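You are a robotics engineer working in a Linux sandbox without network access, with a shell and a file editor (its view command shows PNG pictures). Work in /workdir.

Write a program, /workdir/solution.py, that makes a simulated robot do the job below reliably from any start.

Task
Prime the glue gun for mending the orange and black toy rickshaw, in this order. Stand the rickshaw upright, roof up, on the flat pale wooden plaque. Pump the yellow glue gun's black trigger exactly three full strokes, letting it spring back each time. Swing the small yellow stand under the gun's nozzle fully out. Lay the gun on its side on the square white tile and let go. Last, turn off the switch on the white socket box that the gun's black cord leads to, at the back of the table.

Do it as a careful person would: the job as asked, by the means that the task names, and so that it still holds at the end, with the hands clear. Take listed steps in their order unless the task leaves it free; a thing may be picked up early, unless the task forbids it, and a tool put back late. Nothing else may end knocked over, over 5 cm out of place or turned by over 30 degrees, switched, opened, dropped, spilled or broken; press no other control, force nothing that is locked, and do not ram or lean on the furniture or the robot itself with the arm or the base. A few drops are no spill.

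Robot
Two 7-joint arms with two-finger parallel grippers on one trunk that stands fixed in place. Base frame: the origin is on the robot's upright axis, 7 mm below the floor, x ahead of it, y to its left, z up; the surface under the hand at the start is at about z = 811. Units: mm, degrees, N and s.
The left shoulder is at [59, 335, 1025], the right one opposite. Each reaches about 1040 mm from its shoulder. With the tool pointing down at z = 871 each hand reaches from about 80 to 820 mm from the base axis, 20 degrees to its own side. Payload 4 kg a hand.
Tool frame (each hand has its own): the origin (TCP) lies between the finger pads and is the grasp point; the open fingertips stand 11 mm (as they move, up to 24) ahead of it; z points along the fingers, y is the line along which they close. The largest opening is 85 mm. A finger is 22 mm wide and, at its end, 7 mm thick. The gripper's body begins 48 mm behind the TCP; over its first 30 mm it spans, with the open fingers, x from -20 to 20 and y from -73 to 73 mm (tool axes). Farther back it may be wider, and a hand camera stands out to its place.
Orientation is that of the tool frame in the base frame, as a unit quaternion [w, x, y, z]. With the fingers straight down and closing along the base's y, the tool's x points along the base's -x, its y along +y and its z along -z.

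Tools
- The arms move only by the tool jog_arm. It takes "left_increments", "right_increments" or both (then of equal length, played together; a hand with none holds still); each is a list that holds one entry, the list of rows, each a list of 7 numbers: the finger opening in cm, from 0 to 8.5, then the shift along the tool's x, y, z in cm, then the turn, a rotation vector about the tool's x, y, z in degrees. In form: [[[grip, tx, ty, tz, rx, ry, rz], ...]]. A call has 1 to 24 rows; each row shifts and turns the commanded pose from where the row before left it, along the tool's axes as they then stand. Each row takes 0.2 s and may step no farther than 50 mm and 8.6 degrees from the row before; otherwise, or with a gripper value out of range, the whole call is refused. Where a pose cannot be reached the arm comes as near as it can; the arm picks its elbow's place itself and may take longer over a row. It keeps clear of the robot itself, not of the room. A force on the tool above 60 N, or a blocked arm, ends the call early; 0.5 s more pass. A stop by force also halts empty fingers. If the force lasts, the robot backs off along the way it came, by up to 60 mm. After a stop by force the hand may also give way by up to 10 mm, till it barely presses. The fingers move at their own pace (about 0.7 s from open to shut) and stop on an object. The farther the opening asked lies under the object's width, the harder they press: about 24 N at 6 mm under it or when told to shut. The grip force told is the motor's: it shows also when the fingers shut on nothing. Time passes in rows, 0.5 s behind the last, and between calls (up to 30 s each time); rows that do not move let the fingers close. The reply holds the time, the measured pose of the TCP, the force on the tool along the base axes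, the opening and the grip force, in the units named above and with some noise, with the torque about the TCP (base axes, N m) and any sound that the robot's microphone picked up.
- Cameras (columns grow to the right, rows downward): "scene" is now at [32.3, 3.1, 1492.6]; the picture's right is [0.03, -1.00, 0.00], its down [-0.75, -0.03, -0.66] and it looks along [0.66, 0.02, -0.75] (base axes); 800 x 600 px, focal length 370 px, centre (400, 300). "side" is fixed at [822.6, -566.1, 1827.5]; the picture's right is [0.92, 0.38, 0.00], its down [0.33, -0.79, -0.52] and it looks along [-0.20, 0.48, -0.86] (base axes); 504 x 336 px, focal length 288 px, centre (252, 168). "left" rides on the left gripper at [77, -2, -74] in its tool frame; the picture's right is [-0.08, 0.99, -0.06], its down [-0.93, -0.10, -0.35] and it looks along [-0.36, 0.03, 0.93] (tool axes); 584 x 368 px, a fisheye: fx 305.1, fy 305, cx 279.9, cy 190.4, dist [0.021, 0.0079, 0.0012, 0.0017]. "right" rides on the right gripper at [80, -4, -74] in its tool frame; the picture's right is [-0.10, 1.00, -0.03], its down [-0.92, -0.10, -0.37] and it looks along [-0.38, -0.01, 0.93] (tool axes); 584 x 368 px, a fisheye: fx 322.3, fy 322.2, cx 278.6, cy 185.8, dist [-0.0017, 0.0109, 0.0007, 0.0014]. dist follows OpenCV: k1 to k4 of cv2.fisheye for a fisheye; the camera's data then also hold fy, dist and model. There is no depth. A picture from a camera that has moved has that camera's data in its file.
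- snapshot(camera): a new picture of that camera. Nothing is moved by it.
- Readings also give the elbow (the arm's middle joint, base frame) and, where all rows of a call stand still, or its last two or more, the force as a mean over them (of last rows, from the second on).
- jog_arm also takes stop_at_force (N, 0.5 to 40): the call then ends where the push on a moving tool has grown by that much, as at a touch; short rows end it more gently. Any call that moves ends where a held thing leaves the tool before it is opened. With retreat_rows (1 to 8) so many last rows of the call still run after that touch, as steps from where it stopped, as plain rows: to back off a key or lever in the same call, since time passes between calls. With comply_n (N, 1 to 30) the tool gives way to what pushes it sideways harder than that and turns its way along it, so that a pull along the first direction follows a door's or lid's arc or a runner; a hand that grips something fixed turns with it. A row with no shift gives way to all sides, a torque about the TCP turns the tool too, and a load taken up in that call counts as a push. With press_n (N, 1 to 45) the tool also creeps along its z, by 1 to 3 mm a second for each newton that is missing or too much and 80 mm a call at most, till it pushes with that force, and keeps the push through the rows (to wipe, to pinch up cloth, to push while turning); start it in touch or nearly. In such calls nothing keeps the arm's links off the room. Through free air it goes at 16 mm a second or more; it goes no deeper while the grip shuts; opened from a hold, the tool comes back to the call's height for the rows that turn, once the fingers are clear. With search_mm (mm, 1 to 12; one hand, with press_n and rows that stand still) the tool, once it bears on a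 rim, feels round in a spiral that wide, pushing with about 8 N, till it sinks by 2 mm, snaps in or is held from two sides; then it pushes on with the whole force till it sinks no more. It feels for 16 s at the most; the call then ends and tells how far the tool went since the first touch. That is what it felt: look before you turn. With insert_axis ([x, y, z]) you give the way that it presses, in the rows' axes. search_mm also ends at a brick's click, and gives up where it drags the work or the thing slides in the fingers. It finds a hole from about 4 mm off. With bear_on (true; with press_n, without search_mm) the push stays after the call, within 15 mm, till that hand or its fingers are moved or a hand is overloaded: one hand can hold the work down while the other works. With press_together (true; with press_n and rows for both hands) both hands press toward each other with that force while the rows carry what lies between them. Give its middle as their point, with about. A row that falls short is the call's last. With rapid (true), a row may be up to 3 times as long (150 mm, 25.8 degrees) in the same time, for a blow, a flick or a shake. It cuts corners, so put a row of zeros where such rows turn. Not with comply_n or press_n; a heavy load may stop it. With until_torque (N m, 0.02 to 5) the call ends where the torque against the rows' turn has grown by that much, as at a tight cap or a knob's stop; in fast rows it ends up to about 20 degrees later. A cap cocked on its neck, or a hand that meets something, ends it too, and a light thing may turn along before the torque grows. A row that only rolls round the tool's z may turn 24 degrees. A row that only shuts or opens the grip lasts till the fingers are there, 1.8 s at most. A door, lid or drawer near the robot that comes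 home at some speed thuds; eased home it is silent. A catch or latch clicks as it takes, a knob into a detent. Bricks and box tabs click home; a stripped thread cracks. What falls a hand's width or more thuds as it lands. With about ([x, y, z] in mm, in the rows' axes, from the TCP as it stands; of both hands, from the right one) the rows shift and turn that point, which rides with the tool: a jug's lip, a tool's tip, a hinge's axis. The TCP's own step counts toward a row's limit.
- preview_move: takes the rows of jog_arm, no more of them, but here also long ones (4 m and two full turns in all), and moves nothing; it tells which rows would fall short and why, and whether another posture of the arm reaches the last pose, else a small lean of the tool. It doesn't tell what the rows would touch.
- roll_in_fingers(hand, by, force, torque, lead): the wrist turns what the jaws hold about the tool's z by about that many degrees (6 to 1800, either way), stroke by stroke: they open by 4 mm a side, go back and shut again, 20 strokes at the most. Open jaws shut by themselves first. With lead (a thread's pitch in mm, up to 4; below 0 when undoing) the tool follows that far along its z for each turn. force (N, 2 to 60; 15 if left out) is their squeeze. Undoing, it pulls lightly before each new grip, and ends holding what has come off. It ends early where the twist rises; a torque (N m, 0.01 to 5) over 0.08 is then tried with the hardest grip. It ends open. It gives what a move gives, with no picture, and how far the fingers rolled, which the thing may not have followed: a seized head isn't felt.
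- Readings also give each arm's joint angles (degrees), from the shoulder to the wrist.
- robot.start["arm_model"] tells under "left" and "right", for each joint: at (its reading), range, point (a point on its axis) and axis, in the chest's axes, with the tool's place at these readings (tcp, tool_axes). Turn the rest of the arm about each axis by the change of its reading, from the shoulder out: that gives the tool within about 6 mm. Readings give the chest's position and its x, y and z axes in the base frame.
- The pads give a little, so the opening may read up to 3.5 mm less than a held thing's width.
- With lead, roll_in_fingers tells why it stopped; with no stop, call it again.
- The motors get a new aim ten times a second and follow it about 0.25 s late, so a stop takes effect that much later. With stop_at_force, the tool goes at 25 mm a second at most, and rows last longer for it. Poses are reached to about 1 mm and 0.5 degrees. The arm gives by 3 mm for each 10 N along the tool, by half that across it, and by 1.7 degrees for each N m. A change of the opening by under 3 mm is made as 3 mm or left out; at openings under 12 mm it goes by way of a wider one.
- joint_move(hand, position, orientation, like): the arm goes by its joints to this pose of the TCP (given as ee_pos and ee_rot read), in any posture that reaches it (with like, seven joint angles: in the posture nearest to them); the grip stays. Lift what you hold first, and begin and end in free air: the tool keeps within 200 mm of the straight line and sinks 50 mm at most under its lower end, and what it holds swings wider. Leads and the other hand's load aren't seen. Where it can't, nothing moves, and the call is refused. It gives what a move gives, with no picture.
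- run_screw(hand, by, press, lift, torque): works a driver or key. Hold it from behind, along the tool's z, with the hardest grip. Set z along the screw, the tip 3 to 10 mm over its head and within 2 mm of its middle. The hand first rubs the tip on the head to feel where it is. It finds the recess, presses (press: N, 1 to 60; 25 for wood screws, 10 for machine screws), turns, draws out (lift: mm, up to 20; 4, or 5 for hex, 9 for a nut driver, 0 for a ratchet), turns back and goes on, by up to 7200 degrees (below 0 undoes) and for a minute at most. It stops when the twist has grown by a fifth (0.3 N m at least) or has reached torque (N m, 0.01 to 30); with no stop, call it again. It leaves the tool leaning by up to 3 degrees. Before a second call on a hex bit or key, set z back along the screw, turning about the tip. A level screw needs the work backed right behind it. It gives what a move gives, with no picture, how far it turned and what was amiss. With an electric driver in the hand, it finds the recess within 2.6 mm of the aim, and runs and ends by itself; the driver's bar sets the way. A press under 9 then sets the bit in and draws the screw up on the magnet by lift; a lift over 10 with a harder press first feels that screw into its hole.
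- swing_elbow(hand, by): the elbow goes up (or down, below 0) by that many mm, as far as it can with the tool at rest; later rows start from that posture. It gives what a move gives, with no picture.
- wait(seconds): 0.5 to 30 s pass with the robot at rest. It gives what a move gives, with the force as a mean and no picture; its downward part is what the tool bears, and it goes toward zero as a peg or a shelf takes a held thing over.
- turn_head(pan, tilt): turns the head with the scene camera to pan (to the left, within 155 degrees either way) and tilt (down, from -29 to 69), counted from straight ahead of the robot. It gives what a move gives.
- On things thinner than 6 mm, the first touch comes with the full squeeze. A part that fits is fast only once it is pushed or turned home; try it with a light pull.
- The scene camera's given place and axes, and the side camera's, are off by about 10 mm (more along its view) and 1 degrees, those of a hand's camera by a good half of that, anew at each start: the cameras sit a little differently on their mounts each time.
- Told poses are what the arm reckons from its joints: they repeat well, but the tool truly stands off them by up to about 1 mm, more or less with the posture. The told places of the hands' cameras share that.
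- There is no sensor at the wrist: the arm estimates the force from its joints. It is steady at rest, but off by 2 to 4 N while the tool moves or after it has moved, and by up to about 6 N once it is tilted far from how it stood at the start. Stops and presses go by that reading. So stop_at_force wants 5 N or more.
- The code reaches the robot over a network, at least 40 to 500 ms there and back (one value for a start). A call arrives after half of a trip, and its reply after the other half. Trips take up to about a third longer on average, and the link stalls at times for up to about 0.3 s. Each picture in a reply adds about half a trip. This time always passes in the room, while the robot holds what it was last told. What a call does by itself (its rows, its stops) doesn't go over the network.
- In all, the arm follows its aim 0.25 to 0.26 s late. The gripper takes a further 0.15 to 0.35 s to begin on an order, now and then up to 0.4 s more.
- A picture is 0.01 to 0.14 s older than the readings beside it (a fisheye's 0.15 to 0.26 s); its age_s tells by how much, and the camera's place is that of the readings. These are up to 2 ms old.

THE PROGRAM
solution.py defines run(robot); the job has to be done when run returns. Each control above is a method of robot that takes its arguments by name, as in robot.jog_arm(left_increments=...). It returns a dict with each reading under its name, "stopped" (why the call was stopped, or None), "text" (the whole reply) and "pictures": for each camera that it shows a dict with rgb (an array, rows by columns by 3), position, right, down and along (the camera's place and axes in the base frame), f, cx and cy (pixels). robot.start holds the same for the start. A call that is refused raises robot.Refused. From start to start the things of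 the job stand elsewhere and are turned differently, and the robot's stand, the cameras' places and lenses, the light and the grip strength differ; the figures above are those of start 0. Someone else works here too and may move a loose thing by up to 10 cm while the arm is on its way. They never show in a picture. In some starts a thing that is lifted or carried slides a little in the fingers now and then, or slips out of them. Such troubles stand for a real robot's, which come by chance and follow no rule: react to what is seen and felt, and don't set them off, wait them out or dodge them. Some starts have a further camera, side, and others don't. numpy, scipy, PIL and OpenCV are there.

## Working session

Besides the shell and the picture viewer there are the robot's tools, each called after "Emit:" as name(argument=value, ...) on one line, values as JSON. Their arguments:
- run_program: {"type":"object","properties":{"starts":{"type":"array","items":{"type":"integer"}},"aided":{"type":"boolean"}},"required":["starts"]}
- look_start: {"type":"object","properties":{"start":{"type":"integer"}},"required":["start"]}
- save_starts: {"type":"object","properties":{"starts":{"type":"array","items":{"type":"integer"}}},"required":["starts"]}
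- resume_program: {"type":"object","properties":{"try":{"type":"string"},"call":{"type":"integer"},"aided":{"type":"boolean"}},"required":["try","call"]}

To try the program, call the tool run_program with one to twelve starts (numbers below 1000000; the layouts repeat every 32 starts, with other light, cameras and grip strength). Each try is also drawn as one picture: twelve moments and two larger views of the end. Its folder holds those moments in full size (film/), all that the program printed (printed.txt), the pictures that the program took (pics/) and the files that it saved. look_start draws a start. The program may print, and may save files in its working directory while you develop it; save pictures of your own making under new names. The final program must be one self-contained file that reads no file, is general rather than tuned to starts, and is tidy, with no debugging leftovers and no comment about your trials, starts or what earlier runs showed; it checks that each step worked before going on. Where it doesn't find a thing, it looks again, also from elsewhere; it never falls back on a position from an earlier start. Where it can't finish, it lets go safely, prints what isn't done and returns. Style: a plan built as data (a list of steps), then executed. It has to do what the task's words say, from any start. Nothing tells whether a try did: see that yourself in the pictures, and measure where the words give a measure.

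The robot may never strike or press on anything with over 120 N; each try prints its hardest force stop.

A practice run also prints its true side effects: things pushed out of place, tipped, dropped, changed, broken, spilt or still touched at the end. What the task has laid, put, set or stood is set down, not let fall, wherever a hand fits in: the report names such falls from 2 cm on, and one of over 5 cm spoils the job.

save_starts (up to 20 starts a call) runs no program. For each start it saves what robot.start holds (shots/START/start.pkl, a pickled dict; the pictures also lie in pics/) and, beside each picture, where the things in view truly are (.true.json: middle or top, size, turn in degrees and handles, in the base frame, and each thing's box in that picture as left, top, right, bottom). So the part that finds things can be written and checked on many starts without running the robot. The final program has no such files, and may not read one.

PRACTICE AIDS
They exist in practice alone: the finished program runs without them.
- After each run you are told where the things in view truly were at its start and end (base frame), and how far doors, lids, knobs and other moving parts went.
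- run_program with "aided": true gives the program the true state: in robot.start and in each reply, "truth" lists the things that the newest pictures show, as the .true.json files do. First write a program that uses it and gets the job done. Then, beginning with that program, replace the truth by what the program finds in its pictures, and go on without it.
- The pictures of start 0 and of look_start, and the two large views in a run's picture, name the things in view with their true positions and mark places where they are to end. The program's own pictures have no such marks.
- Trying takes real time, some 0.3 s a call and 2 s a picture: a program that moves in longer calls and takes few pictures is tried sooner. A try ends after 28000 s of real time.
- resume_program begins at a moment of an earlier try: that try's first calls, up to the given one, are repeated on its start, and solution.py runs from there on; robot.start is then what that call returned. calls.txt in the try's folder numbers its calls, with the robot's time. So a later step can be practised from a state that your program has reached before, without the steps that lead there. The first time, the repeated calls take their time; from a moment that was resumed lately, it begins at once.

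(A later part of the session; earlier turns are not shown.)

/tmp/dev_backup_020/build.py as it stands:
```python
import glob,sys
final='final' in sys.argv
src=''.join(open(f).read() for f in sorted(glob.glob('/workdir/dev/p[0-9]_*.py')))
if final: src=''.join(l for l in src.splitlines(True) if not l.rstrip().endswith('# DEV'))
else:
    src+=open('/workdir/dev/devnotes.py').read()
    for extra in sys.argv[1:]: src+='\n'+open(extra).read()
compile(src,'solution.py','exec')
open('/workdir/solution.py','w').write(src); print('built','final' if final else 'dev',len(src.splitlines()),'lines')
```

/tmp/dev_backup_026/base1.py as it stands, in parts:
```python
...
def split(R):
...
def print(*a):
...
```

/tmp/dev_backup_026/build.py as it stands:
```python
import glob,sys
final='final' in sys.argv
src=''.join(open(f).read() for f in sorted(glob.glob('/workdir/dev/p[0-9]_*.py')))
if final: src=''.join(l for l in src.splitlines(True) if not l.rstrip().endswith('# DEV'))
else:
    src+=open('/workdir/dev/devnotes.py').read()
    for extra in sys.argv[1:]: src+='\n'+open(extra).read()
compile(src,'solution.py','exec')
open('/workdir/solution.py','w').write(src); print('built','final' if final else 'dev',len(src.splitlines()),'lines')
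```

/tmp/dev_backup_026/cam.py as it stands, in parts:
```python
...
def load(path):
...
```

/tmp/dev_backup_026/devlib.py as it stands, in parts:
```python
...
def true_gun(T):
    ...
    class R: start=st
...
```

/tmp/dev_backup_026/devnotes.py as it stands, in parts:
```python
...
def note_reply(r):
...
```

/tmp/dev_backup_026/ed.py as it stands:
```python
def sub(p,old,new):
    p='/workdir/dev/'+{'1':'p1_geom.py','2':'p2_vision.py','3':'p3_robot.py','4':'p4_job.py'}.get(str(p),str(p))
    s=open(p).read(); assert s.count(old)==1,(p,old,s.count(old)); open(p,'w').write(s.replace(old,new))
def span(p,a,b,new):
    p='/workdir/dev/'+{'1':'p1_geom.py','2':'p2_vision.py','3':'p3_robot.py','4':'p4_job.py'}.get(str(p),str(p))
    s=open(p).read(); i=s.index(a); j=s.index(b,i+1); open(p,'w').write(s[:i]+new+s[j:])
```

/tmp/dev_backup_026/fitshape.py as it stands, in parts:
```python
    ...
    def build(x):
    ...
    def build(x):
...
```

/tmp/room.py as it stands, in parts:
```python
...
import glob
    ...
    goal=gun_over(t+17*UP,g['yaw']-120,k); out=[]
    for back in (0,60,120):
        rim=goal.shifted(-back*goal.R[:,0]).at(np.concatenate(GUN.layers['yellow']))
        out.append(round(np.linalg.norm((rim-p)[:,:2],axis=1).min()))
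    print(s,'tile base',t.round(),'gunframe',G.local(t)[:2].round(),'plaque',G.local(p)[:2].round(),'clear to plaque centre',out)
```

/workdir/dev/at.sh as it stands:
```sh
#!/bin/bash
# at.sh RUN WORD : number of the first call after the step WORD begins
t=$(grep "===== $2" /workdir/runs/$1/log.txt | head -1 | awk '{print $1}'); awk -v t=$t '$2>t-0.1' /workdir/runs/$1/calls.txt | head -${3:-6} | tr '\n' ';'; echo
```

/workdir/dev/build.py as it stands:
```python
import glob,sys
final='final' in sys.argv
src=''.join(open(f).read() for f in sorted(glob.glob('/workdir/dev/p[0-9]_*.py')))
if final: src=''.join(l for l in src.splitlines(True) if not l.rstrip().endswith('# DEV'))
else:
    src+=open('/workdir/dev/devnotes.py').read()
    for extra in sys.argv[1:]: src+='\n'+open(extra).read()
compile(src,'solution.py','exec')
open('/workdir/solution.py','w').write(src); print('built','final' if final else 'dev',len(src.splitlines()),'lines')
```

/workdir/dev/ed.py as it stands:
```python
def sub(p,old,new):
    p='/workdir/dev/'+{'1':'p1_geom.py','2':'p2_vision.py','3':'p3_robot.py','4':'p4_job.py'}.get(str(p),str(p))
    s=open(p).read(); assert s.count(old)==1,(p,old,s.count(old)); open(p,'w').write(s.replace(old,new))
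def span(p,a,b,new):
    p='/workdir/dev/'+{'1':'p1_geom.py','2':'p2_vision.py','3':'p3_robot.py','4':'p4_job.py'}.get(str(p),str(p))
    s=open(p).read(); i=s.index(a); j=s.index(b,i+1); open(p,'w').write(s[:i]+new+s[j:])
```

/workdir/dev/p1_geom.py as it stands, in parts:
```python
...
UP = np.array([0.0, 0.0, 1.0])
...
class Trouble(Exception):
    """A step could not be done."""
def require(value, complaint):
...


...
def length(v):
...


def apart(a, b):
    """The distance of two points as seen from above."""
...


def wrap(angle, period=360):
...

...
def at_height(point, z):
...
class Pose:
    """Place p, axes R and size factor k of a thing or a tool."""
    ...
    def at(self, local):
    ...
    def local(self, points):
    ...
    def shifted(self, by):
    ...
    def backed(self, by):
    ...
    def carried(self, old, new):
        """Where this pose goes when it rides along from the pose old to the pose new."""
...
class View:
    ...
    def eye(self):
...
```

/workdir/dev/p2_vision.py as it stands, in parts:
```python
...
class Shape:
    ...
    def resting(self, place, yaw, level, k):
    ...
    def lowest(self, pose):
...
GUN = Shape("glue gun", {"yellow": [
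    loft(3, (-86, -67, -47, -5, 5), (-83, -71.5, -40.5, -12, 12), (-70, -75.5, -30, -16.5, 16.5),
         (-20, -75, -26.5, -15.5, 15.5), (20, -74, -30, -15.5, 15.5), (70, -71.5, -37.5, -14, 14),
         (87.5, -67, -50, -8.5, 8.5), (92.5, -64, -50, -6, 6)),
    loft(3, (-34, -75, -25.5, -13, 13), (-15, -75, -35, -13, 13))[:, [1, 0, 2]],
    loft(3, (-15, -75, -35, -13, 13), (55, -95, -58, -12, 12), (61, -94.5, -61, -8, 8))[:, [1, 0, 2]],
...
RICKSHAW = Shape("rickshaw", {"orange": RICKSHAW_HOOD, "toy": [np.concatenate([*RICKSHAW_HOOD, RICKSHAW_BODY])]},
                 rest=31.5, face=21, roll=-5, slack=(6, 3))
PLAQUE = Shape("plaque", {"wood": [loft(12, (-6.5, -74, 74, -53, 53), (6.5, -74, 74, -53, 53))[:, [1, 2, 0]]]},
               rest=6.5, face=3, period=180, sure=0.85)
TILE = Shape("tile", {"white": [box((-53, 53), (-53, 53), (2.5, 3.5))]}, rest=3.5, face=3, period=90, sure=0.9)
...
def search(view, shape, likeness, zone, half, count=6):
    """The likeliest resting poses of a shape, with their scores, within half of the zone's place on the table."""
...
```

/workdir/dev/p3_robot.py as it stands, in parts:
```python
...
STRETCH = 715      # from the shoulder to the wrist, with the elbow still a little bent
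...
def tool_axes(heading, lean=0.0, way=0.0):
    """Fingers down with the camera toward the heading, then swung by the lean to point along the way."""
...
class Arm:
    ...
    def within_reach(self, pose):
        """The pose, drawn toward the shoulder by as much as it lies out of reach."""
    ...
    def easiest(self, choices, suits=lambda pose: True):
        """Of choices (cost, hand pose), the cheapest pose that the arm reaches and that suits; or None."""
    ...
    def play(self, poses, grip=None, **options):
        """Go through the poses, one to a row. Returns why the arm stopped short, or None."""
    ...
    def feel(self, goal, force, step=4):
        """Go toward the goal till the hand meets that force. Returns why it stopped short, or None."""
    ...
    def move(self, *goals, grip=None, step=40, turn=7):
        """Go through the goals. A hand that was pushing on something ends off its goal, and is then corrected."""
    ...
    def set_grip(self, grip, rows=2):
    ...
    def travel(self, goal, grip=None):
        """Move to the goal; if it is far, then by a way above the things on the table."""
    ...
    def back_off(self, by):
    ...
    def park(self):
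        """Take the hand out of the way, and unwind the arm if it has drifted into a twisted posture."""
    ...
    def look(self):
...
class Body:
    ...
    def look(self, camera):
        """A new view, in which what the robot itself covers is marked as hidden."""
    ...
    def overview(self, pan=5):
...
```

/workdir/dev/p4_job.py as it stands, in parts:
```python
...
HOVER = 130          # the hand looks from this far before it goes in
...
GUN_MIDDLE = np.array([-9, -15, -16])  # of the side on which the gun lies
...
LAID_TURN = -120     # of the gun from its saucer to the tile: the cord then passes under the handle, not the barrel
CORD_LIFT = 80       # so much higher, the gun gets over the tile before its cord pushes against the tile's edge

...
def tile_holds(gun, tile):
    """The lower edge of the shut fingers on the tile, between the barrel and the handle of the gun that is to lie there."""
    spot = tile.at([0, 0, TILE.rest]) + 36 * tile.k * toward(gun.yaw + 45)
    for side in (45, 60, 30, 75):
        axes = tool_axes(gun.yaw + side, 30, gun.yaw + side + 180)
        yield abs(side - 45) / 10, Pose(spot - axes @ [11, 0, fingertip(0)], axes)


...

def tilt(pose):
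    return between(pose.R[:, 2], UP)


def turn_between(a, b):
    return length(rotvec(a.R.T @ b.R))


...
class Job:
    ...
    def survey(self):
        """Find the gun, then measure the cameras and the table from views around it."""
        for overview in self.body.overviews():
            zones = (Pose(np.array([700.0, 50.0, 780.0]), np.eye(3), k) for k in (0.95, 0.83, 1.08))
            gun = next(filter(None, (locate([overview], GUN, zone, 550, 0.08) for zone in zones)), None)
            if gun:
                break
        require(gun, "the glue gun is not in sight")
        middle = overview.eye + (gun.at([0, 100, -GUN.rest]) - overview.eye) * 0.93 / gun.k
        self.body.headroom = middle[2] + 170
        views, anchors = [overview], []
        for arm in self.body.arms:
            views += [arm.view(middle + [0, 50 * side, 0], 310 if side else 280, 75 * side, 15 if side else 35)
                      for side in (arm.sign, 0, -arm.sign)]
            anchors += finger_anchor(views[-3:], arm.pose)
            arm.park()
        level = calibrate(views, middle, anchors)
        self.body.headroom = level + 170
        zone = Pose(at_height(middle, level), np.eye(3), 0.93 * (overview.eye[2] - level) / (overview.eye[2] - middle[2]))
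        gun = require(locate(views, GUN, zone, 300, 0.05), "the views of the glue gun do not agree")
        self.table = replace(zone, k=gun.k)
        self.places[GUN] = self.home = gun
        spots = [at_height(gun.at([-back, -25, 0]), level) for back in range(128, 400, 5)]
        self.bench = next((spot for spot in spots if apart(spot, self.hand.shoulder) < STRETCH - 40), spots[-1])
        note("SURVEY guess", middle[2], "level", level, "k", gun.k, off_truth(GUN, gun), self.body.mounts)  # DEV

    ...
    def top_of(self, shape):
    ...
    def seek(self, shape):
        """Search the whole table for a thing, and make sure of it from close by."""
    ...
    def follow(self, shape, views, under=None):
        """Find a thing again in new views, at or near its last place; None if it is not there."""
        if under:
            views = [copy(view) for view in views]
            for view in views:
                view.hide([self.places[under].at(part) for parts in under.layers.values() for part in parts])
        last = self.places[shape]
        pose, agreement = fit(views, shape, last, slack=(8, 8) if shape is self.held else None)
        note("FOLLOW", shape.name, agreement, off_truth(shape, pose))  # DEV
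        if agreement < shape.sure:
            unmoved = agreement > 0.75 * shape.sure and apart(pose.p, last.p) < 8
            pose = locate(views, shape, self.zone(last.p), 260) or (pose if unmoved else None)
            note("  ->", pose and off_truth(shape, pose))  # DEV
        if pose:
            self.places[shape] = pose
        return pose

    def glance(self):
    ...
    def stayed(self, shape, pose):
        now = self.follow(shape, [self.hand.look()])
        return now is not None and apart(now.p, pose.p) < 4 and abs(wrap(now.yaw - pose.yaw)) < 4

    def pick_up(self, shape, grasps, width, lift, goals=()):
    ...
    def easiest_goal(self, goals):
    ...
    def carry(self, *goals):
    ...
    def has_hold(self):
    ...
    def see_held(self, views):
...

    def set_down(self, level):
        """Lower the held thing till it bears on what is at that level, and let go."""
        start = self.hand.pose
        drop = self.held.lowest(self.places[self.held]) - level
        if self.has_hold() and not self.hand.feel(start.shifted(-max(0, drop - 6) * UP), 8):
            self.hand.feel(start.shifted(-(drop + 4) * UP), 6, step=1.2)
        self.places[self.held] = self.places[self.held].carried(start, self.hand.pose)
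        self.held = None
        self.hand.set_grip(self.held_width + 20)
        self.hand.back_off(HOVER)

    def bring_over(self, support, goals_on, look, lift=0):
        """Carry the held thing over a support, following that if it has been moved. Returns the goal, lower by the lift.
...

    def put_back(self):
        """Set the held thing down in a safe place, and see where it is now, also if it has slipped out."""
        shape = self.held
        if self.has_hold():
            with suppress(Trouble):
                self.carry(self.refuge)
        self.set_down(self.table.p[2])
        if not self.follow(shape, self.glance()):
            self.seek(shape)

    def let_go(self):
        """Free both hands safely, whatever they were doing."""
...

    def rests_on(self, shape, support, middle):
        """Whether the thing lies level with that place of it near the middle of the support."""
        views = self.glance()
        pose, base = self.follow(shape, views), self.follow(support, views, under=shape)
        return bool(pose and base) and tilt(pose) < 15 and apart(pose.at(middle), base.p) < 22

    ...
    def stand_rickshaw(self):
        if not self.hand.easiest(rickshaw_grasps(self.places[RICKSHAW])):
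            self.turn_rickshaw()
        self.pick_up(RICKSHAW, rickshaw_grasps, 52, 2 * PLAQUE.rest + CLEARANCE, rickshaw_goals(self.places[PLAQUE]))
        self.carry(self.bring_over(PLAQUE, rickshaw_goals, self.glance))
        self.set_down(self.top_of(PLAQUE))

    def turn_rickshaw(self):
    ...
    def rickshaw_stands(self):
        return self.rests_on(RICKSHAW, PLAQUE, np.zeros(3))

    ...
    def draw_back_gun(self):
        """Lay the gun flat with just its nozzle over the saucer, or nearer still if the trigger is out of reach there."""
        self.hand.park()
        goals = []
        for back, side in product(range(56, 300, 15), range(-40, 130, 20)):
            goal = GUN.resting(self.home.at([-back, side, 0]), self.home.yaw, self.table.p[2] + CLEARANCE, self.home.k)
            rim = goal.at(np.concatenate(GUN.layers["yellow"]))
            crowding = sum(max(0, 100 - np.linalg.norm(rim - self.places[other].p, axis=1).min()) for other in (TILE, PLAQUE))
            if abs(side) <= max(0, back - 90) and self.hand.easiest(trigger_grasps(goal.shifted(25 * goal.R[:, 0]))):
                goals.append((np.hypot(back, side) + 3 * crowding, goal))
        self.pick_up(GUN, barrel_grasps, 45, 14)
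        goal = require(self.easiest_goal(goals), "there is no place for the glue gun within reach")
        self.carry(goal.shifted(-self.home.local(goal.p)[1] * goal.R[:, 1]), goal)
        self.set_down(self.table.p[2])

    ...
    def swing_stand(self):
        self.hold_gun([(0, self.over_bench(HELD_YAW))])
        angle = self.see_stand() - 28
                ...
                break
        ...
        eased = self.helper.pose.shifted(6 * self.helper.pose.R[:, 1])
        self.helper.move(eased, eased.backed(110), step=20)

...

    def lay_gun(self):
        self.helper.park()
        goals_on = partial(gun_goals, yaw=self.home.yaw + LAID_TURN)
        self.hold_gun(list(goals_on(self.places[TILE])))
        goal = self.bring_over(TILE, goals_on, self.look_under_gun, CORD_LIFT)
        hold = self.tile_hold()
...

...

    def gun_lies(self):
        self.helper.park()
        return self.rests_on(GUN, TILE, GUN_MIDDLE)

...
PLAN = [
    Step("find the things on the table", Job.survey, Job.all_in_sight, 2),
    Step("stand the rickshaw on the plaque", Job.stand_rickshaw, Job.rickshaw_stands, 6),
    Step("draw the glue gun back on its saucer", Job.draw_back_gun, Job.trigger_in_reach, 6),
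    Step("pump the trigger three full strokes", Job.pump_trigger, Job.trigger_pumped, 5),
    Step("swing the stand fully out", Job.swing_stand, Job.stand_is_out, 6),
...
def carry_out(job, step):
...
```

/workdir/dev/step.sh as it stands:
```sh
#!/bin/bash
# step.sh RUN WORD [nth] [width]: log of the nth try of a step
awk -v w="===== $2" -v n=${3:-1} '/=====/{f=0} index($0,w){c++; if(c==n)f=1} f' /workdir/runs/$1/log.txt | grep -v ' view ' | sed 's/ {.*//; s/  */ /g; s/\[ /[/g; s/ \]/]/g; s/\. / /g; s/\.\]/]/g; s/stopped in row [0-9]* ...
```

```bash
cd /workdir/dev && python3 - <<'EOF'
from ed import *
sub(4,'''CORD_LIFT = 80       # so much higher, the gun gets over the tile before its cord pushes against the tile's edge''',
'''LEVEL_ENTRY = ((-125, 65, 0), (-35, 5, 0))  # the gun's way to the tile, nozzle first past the fingers that hold the tile
HIGH_ENTRY = ((0, 0, 80),)                  # the same from above, which takes the cord over the tile's edge''')
span(4,'    def set_down(self','    def put_back(self','''    def lower(self, level):
        """Lower the held thing till it bears on what is at that level."""
        start = self.hand.pose
        drop = self.held.lowest(self.places[self.held]) - level
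        if self.has_hold() and not self.hand.feel(start.shifted(-max(0, drop - 6) * UP), 8):
            self.hand.feel(start.shifted(-(drop + 4) * UP), 6, step=1.2)
        self.places[self.held] = self.places[self.held].carried(start, self.hand.pose)

    def unhand(self):
        self.held = None
        self.hand.set_grip(self.held_width + 20)
        self.hand.back_off(HOVER)

    def bring_to(self, support, goals_on, lookout=lambda goal: goal, more_views=list):
        """Carry the held thing up to a support, following that if it has been moved. Returns its goal on the support.

        If the support is gone or out of reach, the thing goes back down.
        """
        goal = self.easiest_goal(goals_on(self.places[support]))
        for _ in range(4):
            if not goal:
                break
            pose, aim = self.places[self.held], lookout(goal)
            self.carry(replace(pose, p=at_height(pose.p, max(pose.p[2], aim.p[2]))), aim)
            views = self.glance()
            self.see_held(views)
            base = self.follow(support, more_views() + views, under=self.held)
            goal = base and self.easiest_goal(goals_on(base))
            if goal and length(lookout(goal).p - aim.p) < 20:
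                return goal
            self.helper.park()
        self.put_back()
        self.seek(support)
        raise Trouble(f"the {support.name} was not where the hand could get to it")

''')
sub(4,'''        self.set_down(self.table.p[2])
        if not self.follow(shape''','''        self.lower(self.table.p[2])
        self.unhand()
        if not self.follow(shape''')
sub(4,'''        self.carry(self.bring_over(PLAQUE, rickshaw_goals, self.glance))
        self.set_down(self.top_of(PLAQUE))
''','''        self.carry(self.bring_to(PLAQUE, rickshaw_goals))
        self.lower(self.top_of(PLAQUE))
        self.unhand()
''')
sub(4,'''            rim = goal.at(np.concatenate(GUN.layers["yellow"]))
            crowding = sum(max(0, 100 - np.linalg.norm(rim - self.places[other].p, axis=1).min()) for other in (TILE, PLAQUE))
''','''            crowding = sum(max(0, 100 - gun_gap(goal, self.places[other].p)) for other in (TILE, PLAQUE))
''')
sub(4,'''        self.set_down(self.table.p[2])

    def trigger_in_reach''','''        self.lower(self.table.p[2])
        self.unhand()

    def trigger_in_reach''')
sub(4,'''def tilt(pose):''','''def gun_gap(gun, point):
    return np.linalg.norm(gun.at(np.concatenate(GUN.layers["yellow"])) - point, axis=1).min()


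def tilt(pose):''')
span(4,'        goal = self.bring_over(TILE','    def gun_lies','''        goal = self.bring_to(TILE, goals_on, lambda goal: self.entry(goal)[0], self.views_of_tile)
        hold = self.tile_hold()
        self.helper.move(hold.backed(18), grip=0, step=25)
        self.helper.feel(hold.shifted(-5 * UP), 9, step=2)
        self.helper.play([self.helper.pose.shifted(-4 * UP)] * 2)
        self.carry(*self.entry(goal), goal)
        self.lower(self.top_of(TILE))
        self.helper.back_off(HOVER)
        self.unhand()

    def entry(self, goal):
        """The poses by which the gun comes to its goal: level, unless the plaque is in the way."""
        level, high = ([goal.shifted(goal.R @ offset) for offset in way] for way in (LEVEL_ENTRY, HIGH_ENTRY))
        return level if all(gun_gap(pose, self.places[PLAQUE].p) > 115 for pose in level) else high

    def tile_hold(self):
        """Where the free hand keeps the cord from pushing the tile away."""
        return require(self.helper.easiest(tile_holds(self.places[GUN], self.places[TILE])), "the tile is out of reach")

    def views_of_tile(self):
        self.helper.travel(self.helper.within_reach(self.tile_hold().backed(HOVER)), 50)
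        return [self.helper.look()]

''')
sub(4,'''        self.helper.move(eased, eased.backed(110), step=20)''','''        self.helper.move(eased, step=20)
        self.helper.back_off(110)''')
sub(4,'''        spots = [at_height(gun.at([-back, -25, 0]), level) for back in range(128, 400, 5)]
        self.bench = next((spot for spot in spots if apart(spot, self.hand.shoulder) < STRETCH - 40), spots[-1])
''','''        spots = [at_height(gun.at([-back, -side, 0]), level) for back, side in product(range(128, 400, 5), (25, 40, 55))]
        self.bench = next((spot for spot in spots if apart(spot, self.hand.shoulder) < STRETCH - 40
                           and apart(spot, self.helper.shoulder) < STRETCH + 50), spots[-1])
''')
EOF
cd ..; python3 dev/build.py; python3 - <<'EOF'
s=open('/tmp/room.py').read()
s=s.replace("for back in (0,60,120):\n        rim=goal.shifted(-back*goal.R[:,0])","for off in LEVEL_ENTRY:\n        rim=goal.shifted(goal.R@off)")
s=s.replace("print(s,'tile base',t.round(),'gunframe',G.local(t)[:2].round(),'plaque',G.local(p)[:2].round(),'clear to plaque centre',out)","print(s,int(G.local(t)[1]),min(out),end='; ')")
exec(s)
EOF
for s in 41 34; do bash dev/at.sh 036_start$s lay; echo; done; cat dev/x_short.py
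```

```text
built dev 1494 lines
0 -112 272; 1 88 77; 2 14 37; 3 -90 437; 4 -191 344; 5 130 150; 6 124 164; 7 -2 113; 8 -132 208; 9 -180 438; 10 -46 206; 11 27 294; 12 -32 89; 13 -173 559; 14 21 106; 15 -193 251; 16 -79 284; 17 114 141; 18 158 175; 19 38 50; 20 -157 432; 21 -154 454; 112 227.8 s jog_arm;113 228.0 s snapshot;114 228.3 s snapshot;115 232.9 s jog_arm;116 237.6 s jog_arm;117 242.5 s jog_arm;

107 235.5 s jog_arm;108 235.9 s snapshot;109 236.4 s snapshot;110 241.3 s jog_arm;111 242.6 s jog_arm;112 244.4 s jog_arm;

def run(robot):
    body=Body(robot); note_reply(robot.start); hand=body.left; hand.grip=36.5; body.headroom=990
    def rec(): print(hand.pose.p, hand.reading('joint angles'), hand.reading('elbow'), [l for l in body.readings['text'].split('\n') if not l.startswith(('left_','right_','chest','head','time'))])
    rec()
    goal=Pose(np.array([293,654,896.]),rot_z(64)@hand.pose.R)
    P=hand.path([goal],18,6)
    hand.play(P[:14]); rec()
    rows=lambda part:[[float(value) for value in (hand.grip / 10, *(a.local(b.p) / 10), *rotvec(a.R.T @ b.R))] for a, b in zip([hand.pose, *part], part)]
    print(robot.preview_move(left_increments=[rows(P[14:])])['text'])
    hand.play(P[14:]); rec()
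    hand.play(hand.path([goal],18,6)); rec()
```

```bash
cd /workdir && cat > dev/mkresume.py <<'EOF'
# mkresume.py RUN WORD [nsteps] : builds a solution that resumes RUN at the step; prints the call number
exec(open('/workdir/dev/devlib.py').read())
import re,subprocess
d,word=sys.argv[1:3]; n=int(sys.argv[3]) if len(sys.argv)>3 else 9
L=open(f'/workdir/runs/{d}/log.txt').read().split('\n')
t=float([l for l in L if '===== '+word in l][0].split()[0])
call=[int(l.split()[0]) for l in open(f'/workdir/runs/{d}/calls.txt') if l[0].isdigit() and float(l.split()[1])<=t+0.01][-1]
R=[]
with open(f'/workdir/runs/{d}/views.pkl','rb') as f:
    while True:
        try: R.append(pickle.load(f))
        except EOFError: break
M={r['camera']:r['mount'].tolist() for r in R}
s=[l for l in L if 'SURVEY' in l][-1]; level=float(re.search(r'level (\S+)',s)[1])
T=[r for r in R if r['t']<=t+0.01][-1]['truth']; home=true_gun(R[0]['truth']); g=true_gun(T); k=home.k
P=lambda p:f"Pose(np.array({p.p.tolist()}),np.array({p.R.tolist()}),{k})"
Q=lambda S,nm:P(S.resting(np.array(T[nm]['centre']),T[nm]['yaw'],level,k))
i=[j for j,st in enumerate(PLAN) if st.name.startswith(word)][0]
src=f'''
def run(robot):
    job=Job(robot); body=job.body; note_reply(robot.start)
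    for c,m in {M}.items(): body.mounts[c][:]=m
    level={level}; body.headroom=level+170; gun=job.home={P(home)}
    job.table=Pose(at_height(gun.at([0,100,0]),level),np.eye(3),{k})
    job.places={{GUN:{P(g)},TILE:{Q(TILE,'ceramic tile')},PLAQUE:{Q(PLAQUE,'wooden plaque')},RICKSHAW:{Q(RICKSHAW,'toy rickshaw')}}}
    spots = [at_height(gun.at([-back, -side, 0]), level) for back, side in product(range(128, 400, 5), (25, 40, 55))]
    job.bench = next((spot for spot in spots if apart(spot, job.hand.shoulder) < STRETCH - 40 and apart(spot, job.helper.shoulder) < STRETCH + 50), spots[-1])
    if {word=='lay'}:
        job.held=GUN; job.held_width=38*gun.k; job.hand.grip=38*gun.k-16; job.refuge=job.places[GUN]; job.helper.grip=0
    if 'hook' in globals(): hook(job)
    for step in PLAN[{i}:{i+n}]:
        if not carry_out(job,step): print('NOT DONE',step.name); break
    job.let_go(); job.hand.park(); body.overview()
'''
extra=open(sys.argv[4]).read() if len(sys.argv)>4 else ''
open('/workdir/dev/x_resume.py','w').write(extra+src)
subprocess.run(['python3','/workdir/dev/build.py','/workdir/dev/x_resume.py']); print('call',call)
EOF
python3 dev/mkresume.py 036_start41 lay 1
```

```text
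built dev 1510 lines
call 112
```

Emit:
resume_program(try="036_start41", call=112, aided=true)

```text
start 41: the program ran to its end; ended at 275 s after 22 calls; force stops 0; side effects: none; picture: runs/037_start41/film.png
truly, at the start (base frame, mm): toy rickshaw middle [526.0, 336.0, 739.0], turned -34.0 degrees; wooden plaque middle [444.0, 536.0, 717.0], turned 123.0 degrees; glue gun trigger middle [618.0, 146.0, 730.0], slid to -0.0 (shut 0.0, open 13.0); glue gun stand middle [691.0, 152.0, 739.0], turned to 0.0 degrees (shut 0.0, open 80.0); glue gun middle [630.0, 163.0, 732.0], turned 13.0 degrees; ceramic tile middle [375.0, -81.0, 714.0], turned 55.0 degrees; socket switch middle [942.0, -240.0, 758.0], turned to 10.0 degrees (shut -10.0, open 10.0); toy wheel middle [487.0, 335.0, 719.0], turned -42.0 degrees; toy truck middle [607.0, -71.0, 734.0], turned -72.0 degrees; rear axle middle [597.0, -40.0, 722.0], turned to 0.0 degrees (shut 0.0, open 360.0); front axle middle [617.0, -100.0, 722.0], turned to 0.0 degrees (shut 0.0, open 360.0); glue gun cord middle [626.0, -107.0, 717.0]; toy wheel middle [676.0, 335.0, 714.0], turned -84.0 degrees; toy wheel middle [685.0, 352.0, 714.0], turned -59.0 degrees; clay pot middle [644.0, -198.0, 743.0], turned -84.0 degrees; toy wheel middle [697.0, 337.0, 714.0], turned -34.0 degrees
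truly, at the end (base frame, mm): toy rickshaw middle [444.0, 537.0, 750.0], turned -58.0 degrees; wooden plaque middle [444.0, 536.0, 717.0], turned 123.0 degrees; glue gun trigger middle [380.0, -73.0, 729.0], slid to -0.0 (shut 0.0, open 13.0); glue gun stand middle [350.0, -129.0, 729.0], turned to 80.0 degrees (shut 0.0, open 80.0); glue gun middle [388.0, -92.0, 727.0], turned -104.0 degrees; ceramic tile middle [334.0, -102.0, 714.0], turned 35.0 degrees; socket switch middle [942.0, -240.0, 758.0], turned to 10.0 degrees (shut -10.0, open 10.0); toy wheel middle [408.0, 552.0, 730.0], turned -80.0 degrees
truly, parts that move: glue gun trigger slides from 0 (shut) to 13 (open) mm: -0 at the start, -0 to 13.1 on the way, -0 at the end; glue gun stand turns from 0 (shut) to 80 (open) degrees: 0 at the start, 0 to 80 on the way, 80 at the end; socket switch turns from -10 (shut) to 10 (open) degrees: 10 at the start, 10 to 10 on the way, 10 at the end; rear axle turns from 0 (shut) to 360 (open) degrees: 0 at the start, 0 to 0 on the way, 0 at the end; front axle turns from 0 (shut) to 360 (open) degrees: 0 at the start, 0 to 0 on the way, 0 at the end
```

```bash
cd /workdir; ls runs | tail -2; bash dev/step.sh 037_start41 lay 1 125; python3 dev/top.py 4 037_start41
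```

```text
036_start42
037_start41
 227.8 ===== lay the gun on the tile
 232.2 mv r [300 -460 1130] h 30 l 10 err 0.7 0.3 F [-1.6 0.2 1.6] w 85.1 0.1 q [-42, -13, -10, 103, -3, 80, 63] 
 234.5 TRUE gun [483, 9, 744] -107 0
 234.5 mv l [504 61 759] h 179 l 1 err 0.6 0.1 F [-0.1 0.9 -4.2] w 33.9 45.8 q [3, 62, -54, 89, 55, 60, 110] 
 236.1 FOLLOW gun 0.95 [482.2 9.1 744.5] yaw -107.1 tilt 1.2 ERR [-0.8 0.1 1.5] -0.1 1.2
 241.5 mv r [422 -170 854] h -62 l 30 err 1.6 0.5 F [-0.7 1.8 1.1] w 50.6 0 q [-12, 38, -23, 106, -18, 51, -57] 
 241.5 FOLLOW tile 1 [374.5 -80.5 712.3] yaw 54.9 tilt 0 ERR [-0.5 0.5 -1.7] -0.1
 243.8 mv r [394 -118 758] h -62 l 30 err 1.5 0.3 F [-0.9 0.3 2.7] w 0 34.9 q [-7, 49, -24, 113, -21, 32, -54] 
 247.1 mv r [392 -113 743] h -62 l 30 err 6.1 0.2 F [-0.4 1.2 3.9] w 0 35 q [-5, 51, -24, 113, -21, 29, -54] the force on the
 248.2 mv r [392 -113 743] h -62 l 30 err 3.9 0.2 F [-0.7 2.4 11.4] w 0 35.9 q [-5, 51, -24, 113, -21, 29, -54] 
 251.1 TRUE gun [385, -93, 743] -106 1
 251.1 mv l [406 -41 756] h 179 l 2 err 0.7 0.2 F [-0.1 0.7 -2.4] w 33.9 45.4 q [17, 61, -52, 92, 54, 56, 94] 
 252.2 TRUE gun [386, -93, 735] -106 1
 252.2 mv l [406 -40 748] h 179 l 2 err 0.7 0.2 F [0.3 1.5 -2.6] w 33.9 46.2 q [17, 61, -52, 92, 55, 55, 93] 
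 254.3 TRUE tile [371, -82, 714] 53 0
 254.3 mv l [406 -40 746] h 179 l 2 err 7.5 0.3 F [0.2 0.7 -2.2] w 33.9 45.7 q [17, 62, -52, 92, 54, 55, 94] the force on the
 256.4 TRUE tile [334, -102, 714] 35 0
 256.4 mv r [424 -171 856] h -62 l 30 err 1.1 0.2 F [-1.3 0.2 2.5] w 0 34.8 q [-12, 37, -22, 106, -19, 52, -56] 
 258.1 TRUE gun [388, -92, 727] -104 7
 258.1 mv l [406 -40 746] h 179 l 1 err 0.5 0.5 F [0.1 0.8 -0.7] w 54.1 0 q [18, 62, -51, 92, 55, 55, 93] 
 260.2 mv l [410 -38 876] h 179 l 1 err 0.7 0 F [-0.4 0.6 -1.2] w 54.1 0 q [14, 51, -59, 87, 44, 68, 100] 
 265.2 mv r [300 -461 1129] h 30 l 10 err 1.2 0.3 F [-1.4 0.3 0.5] w 84.8 0.1 q [-42, -13, -9, 103, -3, 80, 63] 
 265.2 FOLLOW gun 0.94 [387.7 -91.3 726.7] yaw -103.8 tilt 5.5 ERR [-0.3 0.7 -0.3] 0.2 1.9
 265.2 FOLLOW tile 0.7 [370.1 -78.7 712.3] yaw 73.5 tilt 0.1 ERR [36.1 23.3 -1.7] 38.5
 265.2 locate tile left [0.08, 0.08, 0.04, 0.05, 0.01, 0.01]
 265.2 locate tile scene [0.08, 0.03, 0.08, 0.01, 0.05, 0.05]
 265.2 -> [370.1 -78.7 712.3] yaw 73.5 tilt 0.1 ERR [36.1 23.3 -1.7] 38.5
 273 mv l [305 439 1120] h -36 l 9 err 0.5 0.4 F [0.3 0.7 -1.1] w 84.8 0.1 q [-60, -14, -26, 104, -7, 80, 72] 
 274.1 mv l [300 461 1130] h -30 l 10 err 0.6 0.6 F [-0.5 0 -0.4] w 84.8 0.1 q [-62, -14, -24, 102, -7, 81, 69] 
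```

View /tmp/m.png

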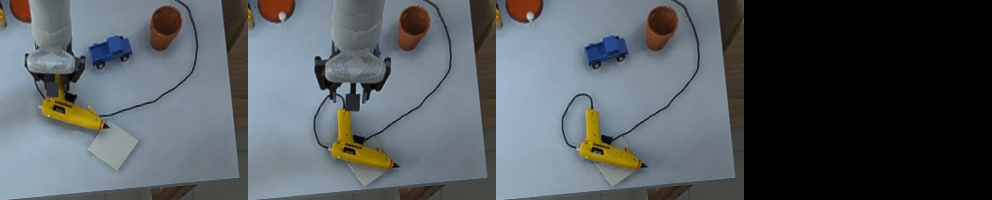

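```bash
cd /workdir/dev && python3 - <<'EOF'
from ed import *
sub(4,'''        self.helper.back_off(HOVER)
        self.unhand()
''','''        self.unhand()
        self.helper.back_off(HOVER)
''')
sub(4,'''            unmoved = agreement > 0.75 * shape.sure and apart(pose.p, last.p) < 8
''','''            unmoved = agreement > 0.75 * shape.sure and same_place(shape, pose, last, 8)
''')
sub(4,'''        return now is not None and apart(now.p, pose.p) < 4 and abs(wrap(now.yaw - pose.yaw)) < 4
''','''        return now is not None and same_place(shape, now, pose, 4)
''')
sub(4,'''def turn_between(a, b):''','''def same_place(shape, a, b, tolerance):
    return max(apart(a.p, b.p), abs(wrap(a.yaw - b.yaw, shape.period))) < tolerance


def turn_between(a, b):''')
EOF
cd ..; python3 dev/mkresume.py 036_start41 lay 1; for d in runs/02[789]_start* runs/036*; do echo -n "$(basename $d) "; awk '/===== lay/{f=1} /===== turn/{f=0} f' $d/log.txt | grep "TRUE glue gun \[" | awk '{printf "%d ", $8}'; echo; done
```

```text
built dev 1514 lines
call 112
027_start12 -94 -113 -113 -89 
027_start13 -100 -110 -110 -110 
027_start14 -95 -111 -111 -105 
027_start8 
028_start13 
028_start15 -98 -111 -111 
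028_start16 -93 -110 -110 -98 
028_start17 -95 -112 -112 
028_start18 -85 -84 -84 -100 -116 -116 -116 
028_start8 -85 -83 
029_start10 -106 -112 -150 -150 -144 
029_start19 -85 -83 -95 -116 -116 -112 
029_start20 -97 -111 -111 -111 -110 
029_start21 -98 -106 -106 -106 
029_start45 -101 -110 -110 -110 
029_start8 -85 -83 -82 -84 -109 -151 -151 -138 
036_start33 -111 -111 -111 -111 -107 
036_start34 -85 -85 -119 -119 -119 -104 -102 -102 -85 -119 -120 -120 -110 -108 -85 -119 -120 -120 -99 -97 -85 -119 -119 -119 -103 -101 -101 -85 -119 -120 -120 -106 -105 -85 -119 -120 -120 -106 -103 
036_start36 -118 -119 -119 -119 
036_start38 -85 -85 -86 -109 -109 -109 -106 
036_start41 -107 -106 -106 -106 -106 -104 -99 -98 -84 -106 -107 -107 -107 -103 -99 
036_start42 -150 -151 -152 -151 -143 -131 
```

Emit:
resume_program(try="036_start41", call=112, aided=true)

```text
start 41: the program ran to its end; ended at 273 s after 22 calls; force stops 0; side effects: none; picture: runs/038_start41/film.png
truly, at the start (base frame, mm): toy rickshaw middle [526.0, 336.0, 739.0], turned -34.0 degrees; wooden plaque middle [444.0, 536.0, 717.0], turned 123.0 degrees; glue gun trigger middle [618.0, 146.0, 730.0], slid to -0.0 (shut 0.0, open 13.0); glue gun stand middle [691.0, 152.0, 739.0], turned to 0.0 degrees (shut 0.0, open 80.0); glue gun middle [630.0, 163.0, 732.0], turned 13.0 degrees; ceramic tile middle [375.0, -81.0, 714.0], turned 55.0 degrees; socket switch middle [942.0, -240.0, 758.0], turned to 10.0 degrees (shut -10.0, open 10.0); toy wheel middle [487.0, 335.0, 719.0], turned -42.0 degrees; toy truck middle [607.0, -71.0, 734.0], turned -72.0 degrees; rear axle middle [597.0, -40.0, 722.0], turned to 0.0 degrees (shut 0.0, open 360.0); front axle middle [617.0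, -100.0, 722.0], turned to 0.0 degrees (shut 0.0, open 360.0); glue gun cord middle [626.0, -107.0, 717.0]; toy wheel middle [676.0, 335.0, 714.0], turned -84.0 degrees; toy wheel middle [685.0, 352.0, 714.0], turned -59.0 degrees; clay pot middle [644.0, -198.0, 743.0], turned -84.0 degrees; toy wheel middle [697.0, 337.0, 714.0], turned -34.0 degrees
truly, at the end (base frame, mm): toy rickshaw middle [444.0, 537.0, 750.0], turned -58.0 degrees; wooden plaque middle [444.0, 536.0, 717.0], turned 123.0 degrees; glue gun trigger middle [381.0, -71.0, 729.0], slid to -0.0 (shut 0.0, open 13.0); glue gun stand middle [351.0, -127.0, 730.0], turned to 80.0 degrees (shut 0.0, open 80.0); glue gun middle [390.0, -90.0, 728.0], turned -103.0 degrees; ceramic tile middle [368.0, -82.0, 714.0], turned 52.0 degrees; socket switch middle [942.0, -240.0, 758.0], turned to 10.0 degrees (shut -10.0, open 10.0); toy wheel middle [408.0, 552.0, 730.0], turned -80.0 degrees
truly, parts that move: glue gun trigger slides from 0 (shut) to 13 (open) mm: -0 at the start, -0 to -0 on the way, -0 at the end; glue gun stand turns from 0 (shut) to 80 (open) degrees: 0 at the start, 0 to 80 on the way, 80 at the end; socket switch turns from -10 (shut) to 10 (open) degrees: 10 at the start, 10 to 10 on the way, 10 at the end; rear axle turns from 0 (shut) to 360 (open) degrees: 0 at the start, 0 to 0 on the way, 0 at the end; front axle turns from 0 (shut) to 360 (open) degrees: 0 at the start, 0 to 0 on the way, 0 at the end
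```

```bash
cd /workdir/dev && python3 - <<'EOF'
from ed import *
sub(4,'''    def rests_on(self, shape, support, middle):
        """Whether the thing lies level with that place of it near the middle of the support."""''','''    def rests_on(self, shape, support, middle, tolerance):
        """Whether the thing lies level with that place of it near the middle of the support."""''')
sub(4,'''apart(pose.at(middle), base.p) < 22''','''apart(pose.at(middle), base.p) < tolerance * base.k''')
sub(4,'''self.rests_on(RICKSHAW, PLAQUE, np.zeros(3))''','''self.rests_on(RICKSHAW, PLAQUE, np.zeros(3), 22)''')
sub(4,'''self.rests_on(GUN, TILE, GUN_MIDDLE)''','''self.rests_on(GUN, TILE, GUN_MIDDLE, 34)''')
sub(4,'''    def lay_gun(self):
        self.helper.park()
''','''    def lay_gun(self):
        self.helper.park()
        if not self.held and self.gun_lies():
            return
''')
sub(4,'''axes = tool_axes(gun.yaw + side, 30, gun.yaw + side + 180)''','''axes = tool_axes(gun.yaw + side, 32, gun.yaw + side + 180)''')
EOF
cd ..; python3 dev/build.py
```

```text
built dev 1500 lines
```

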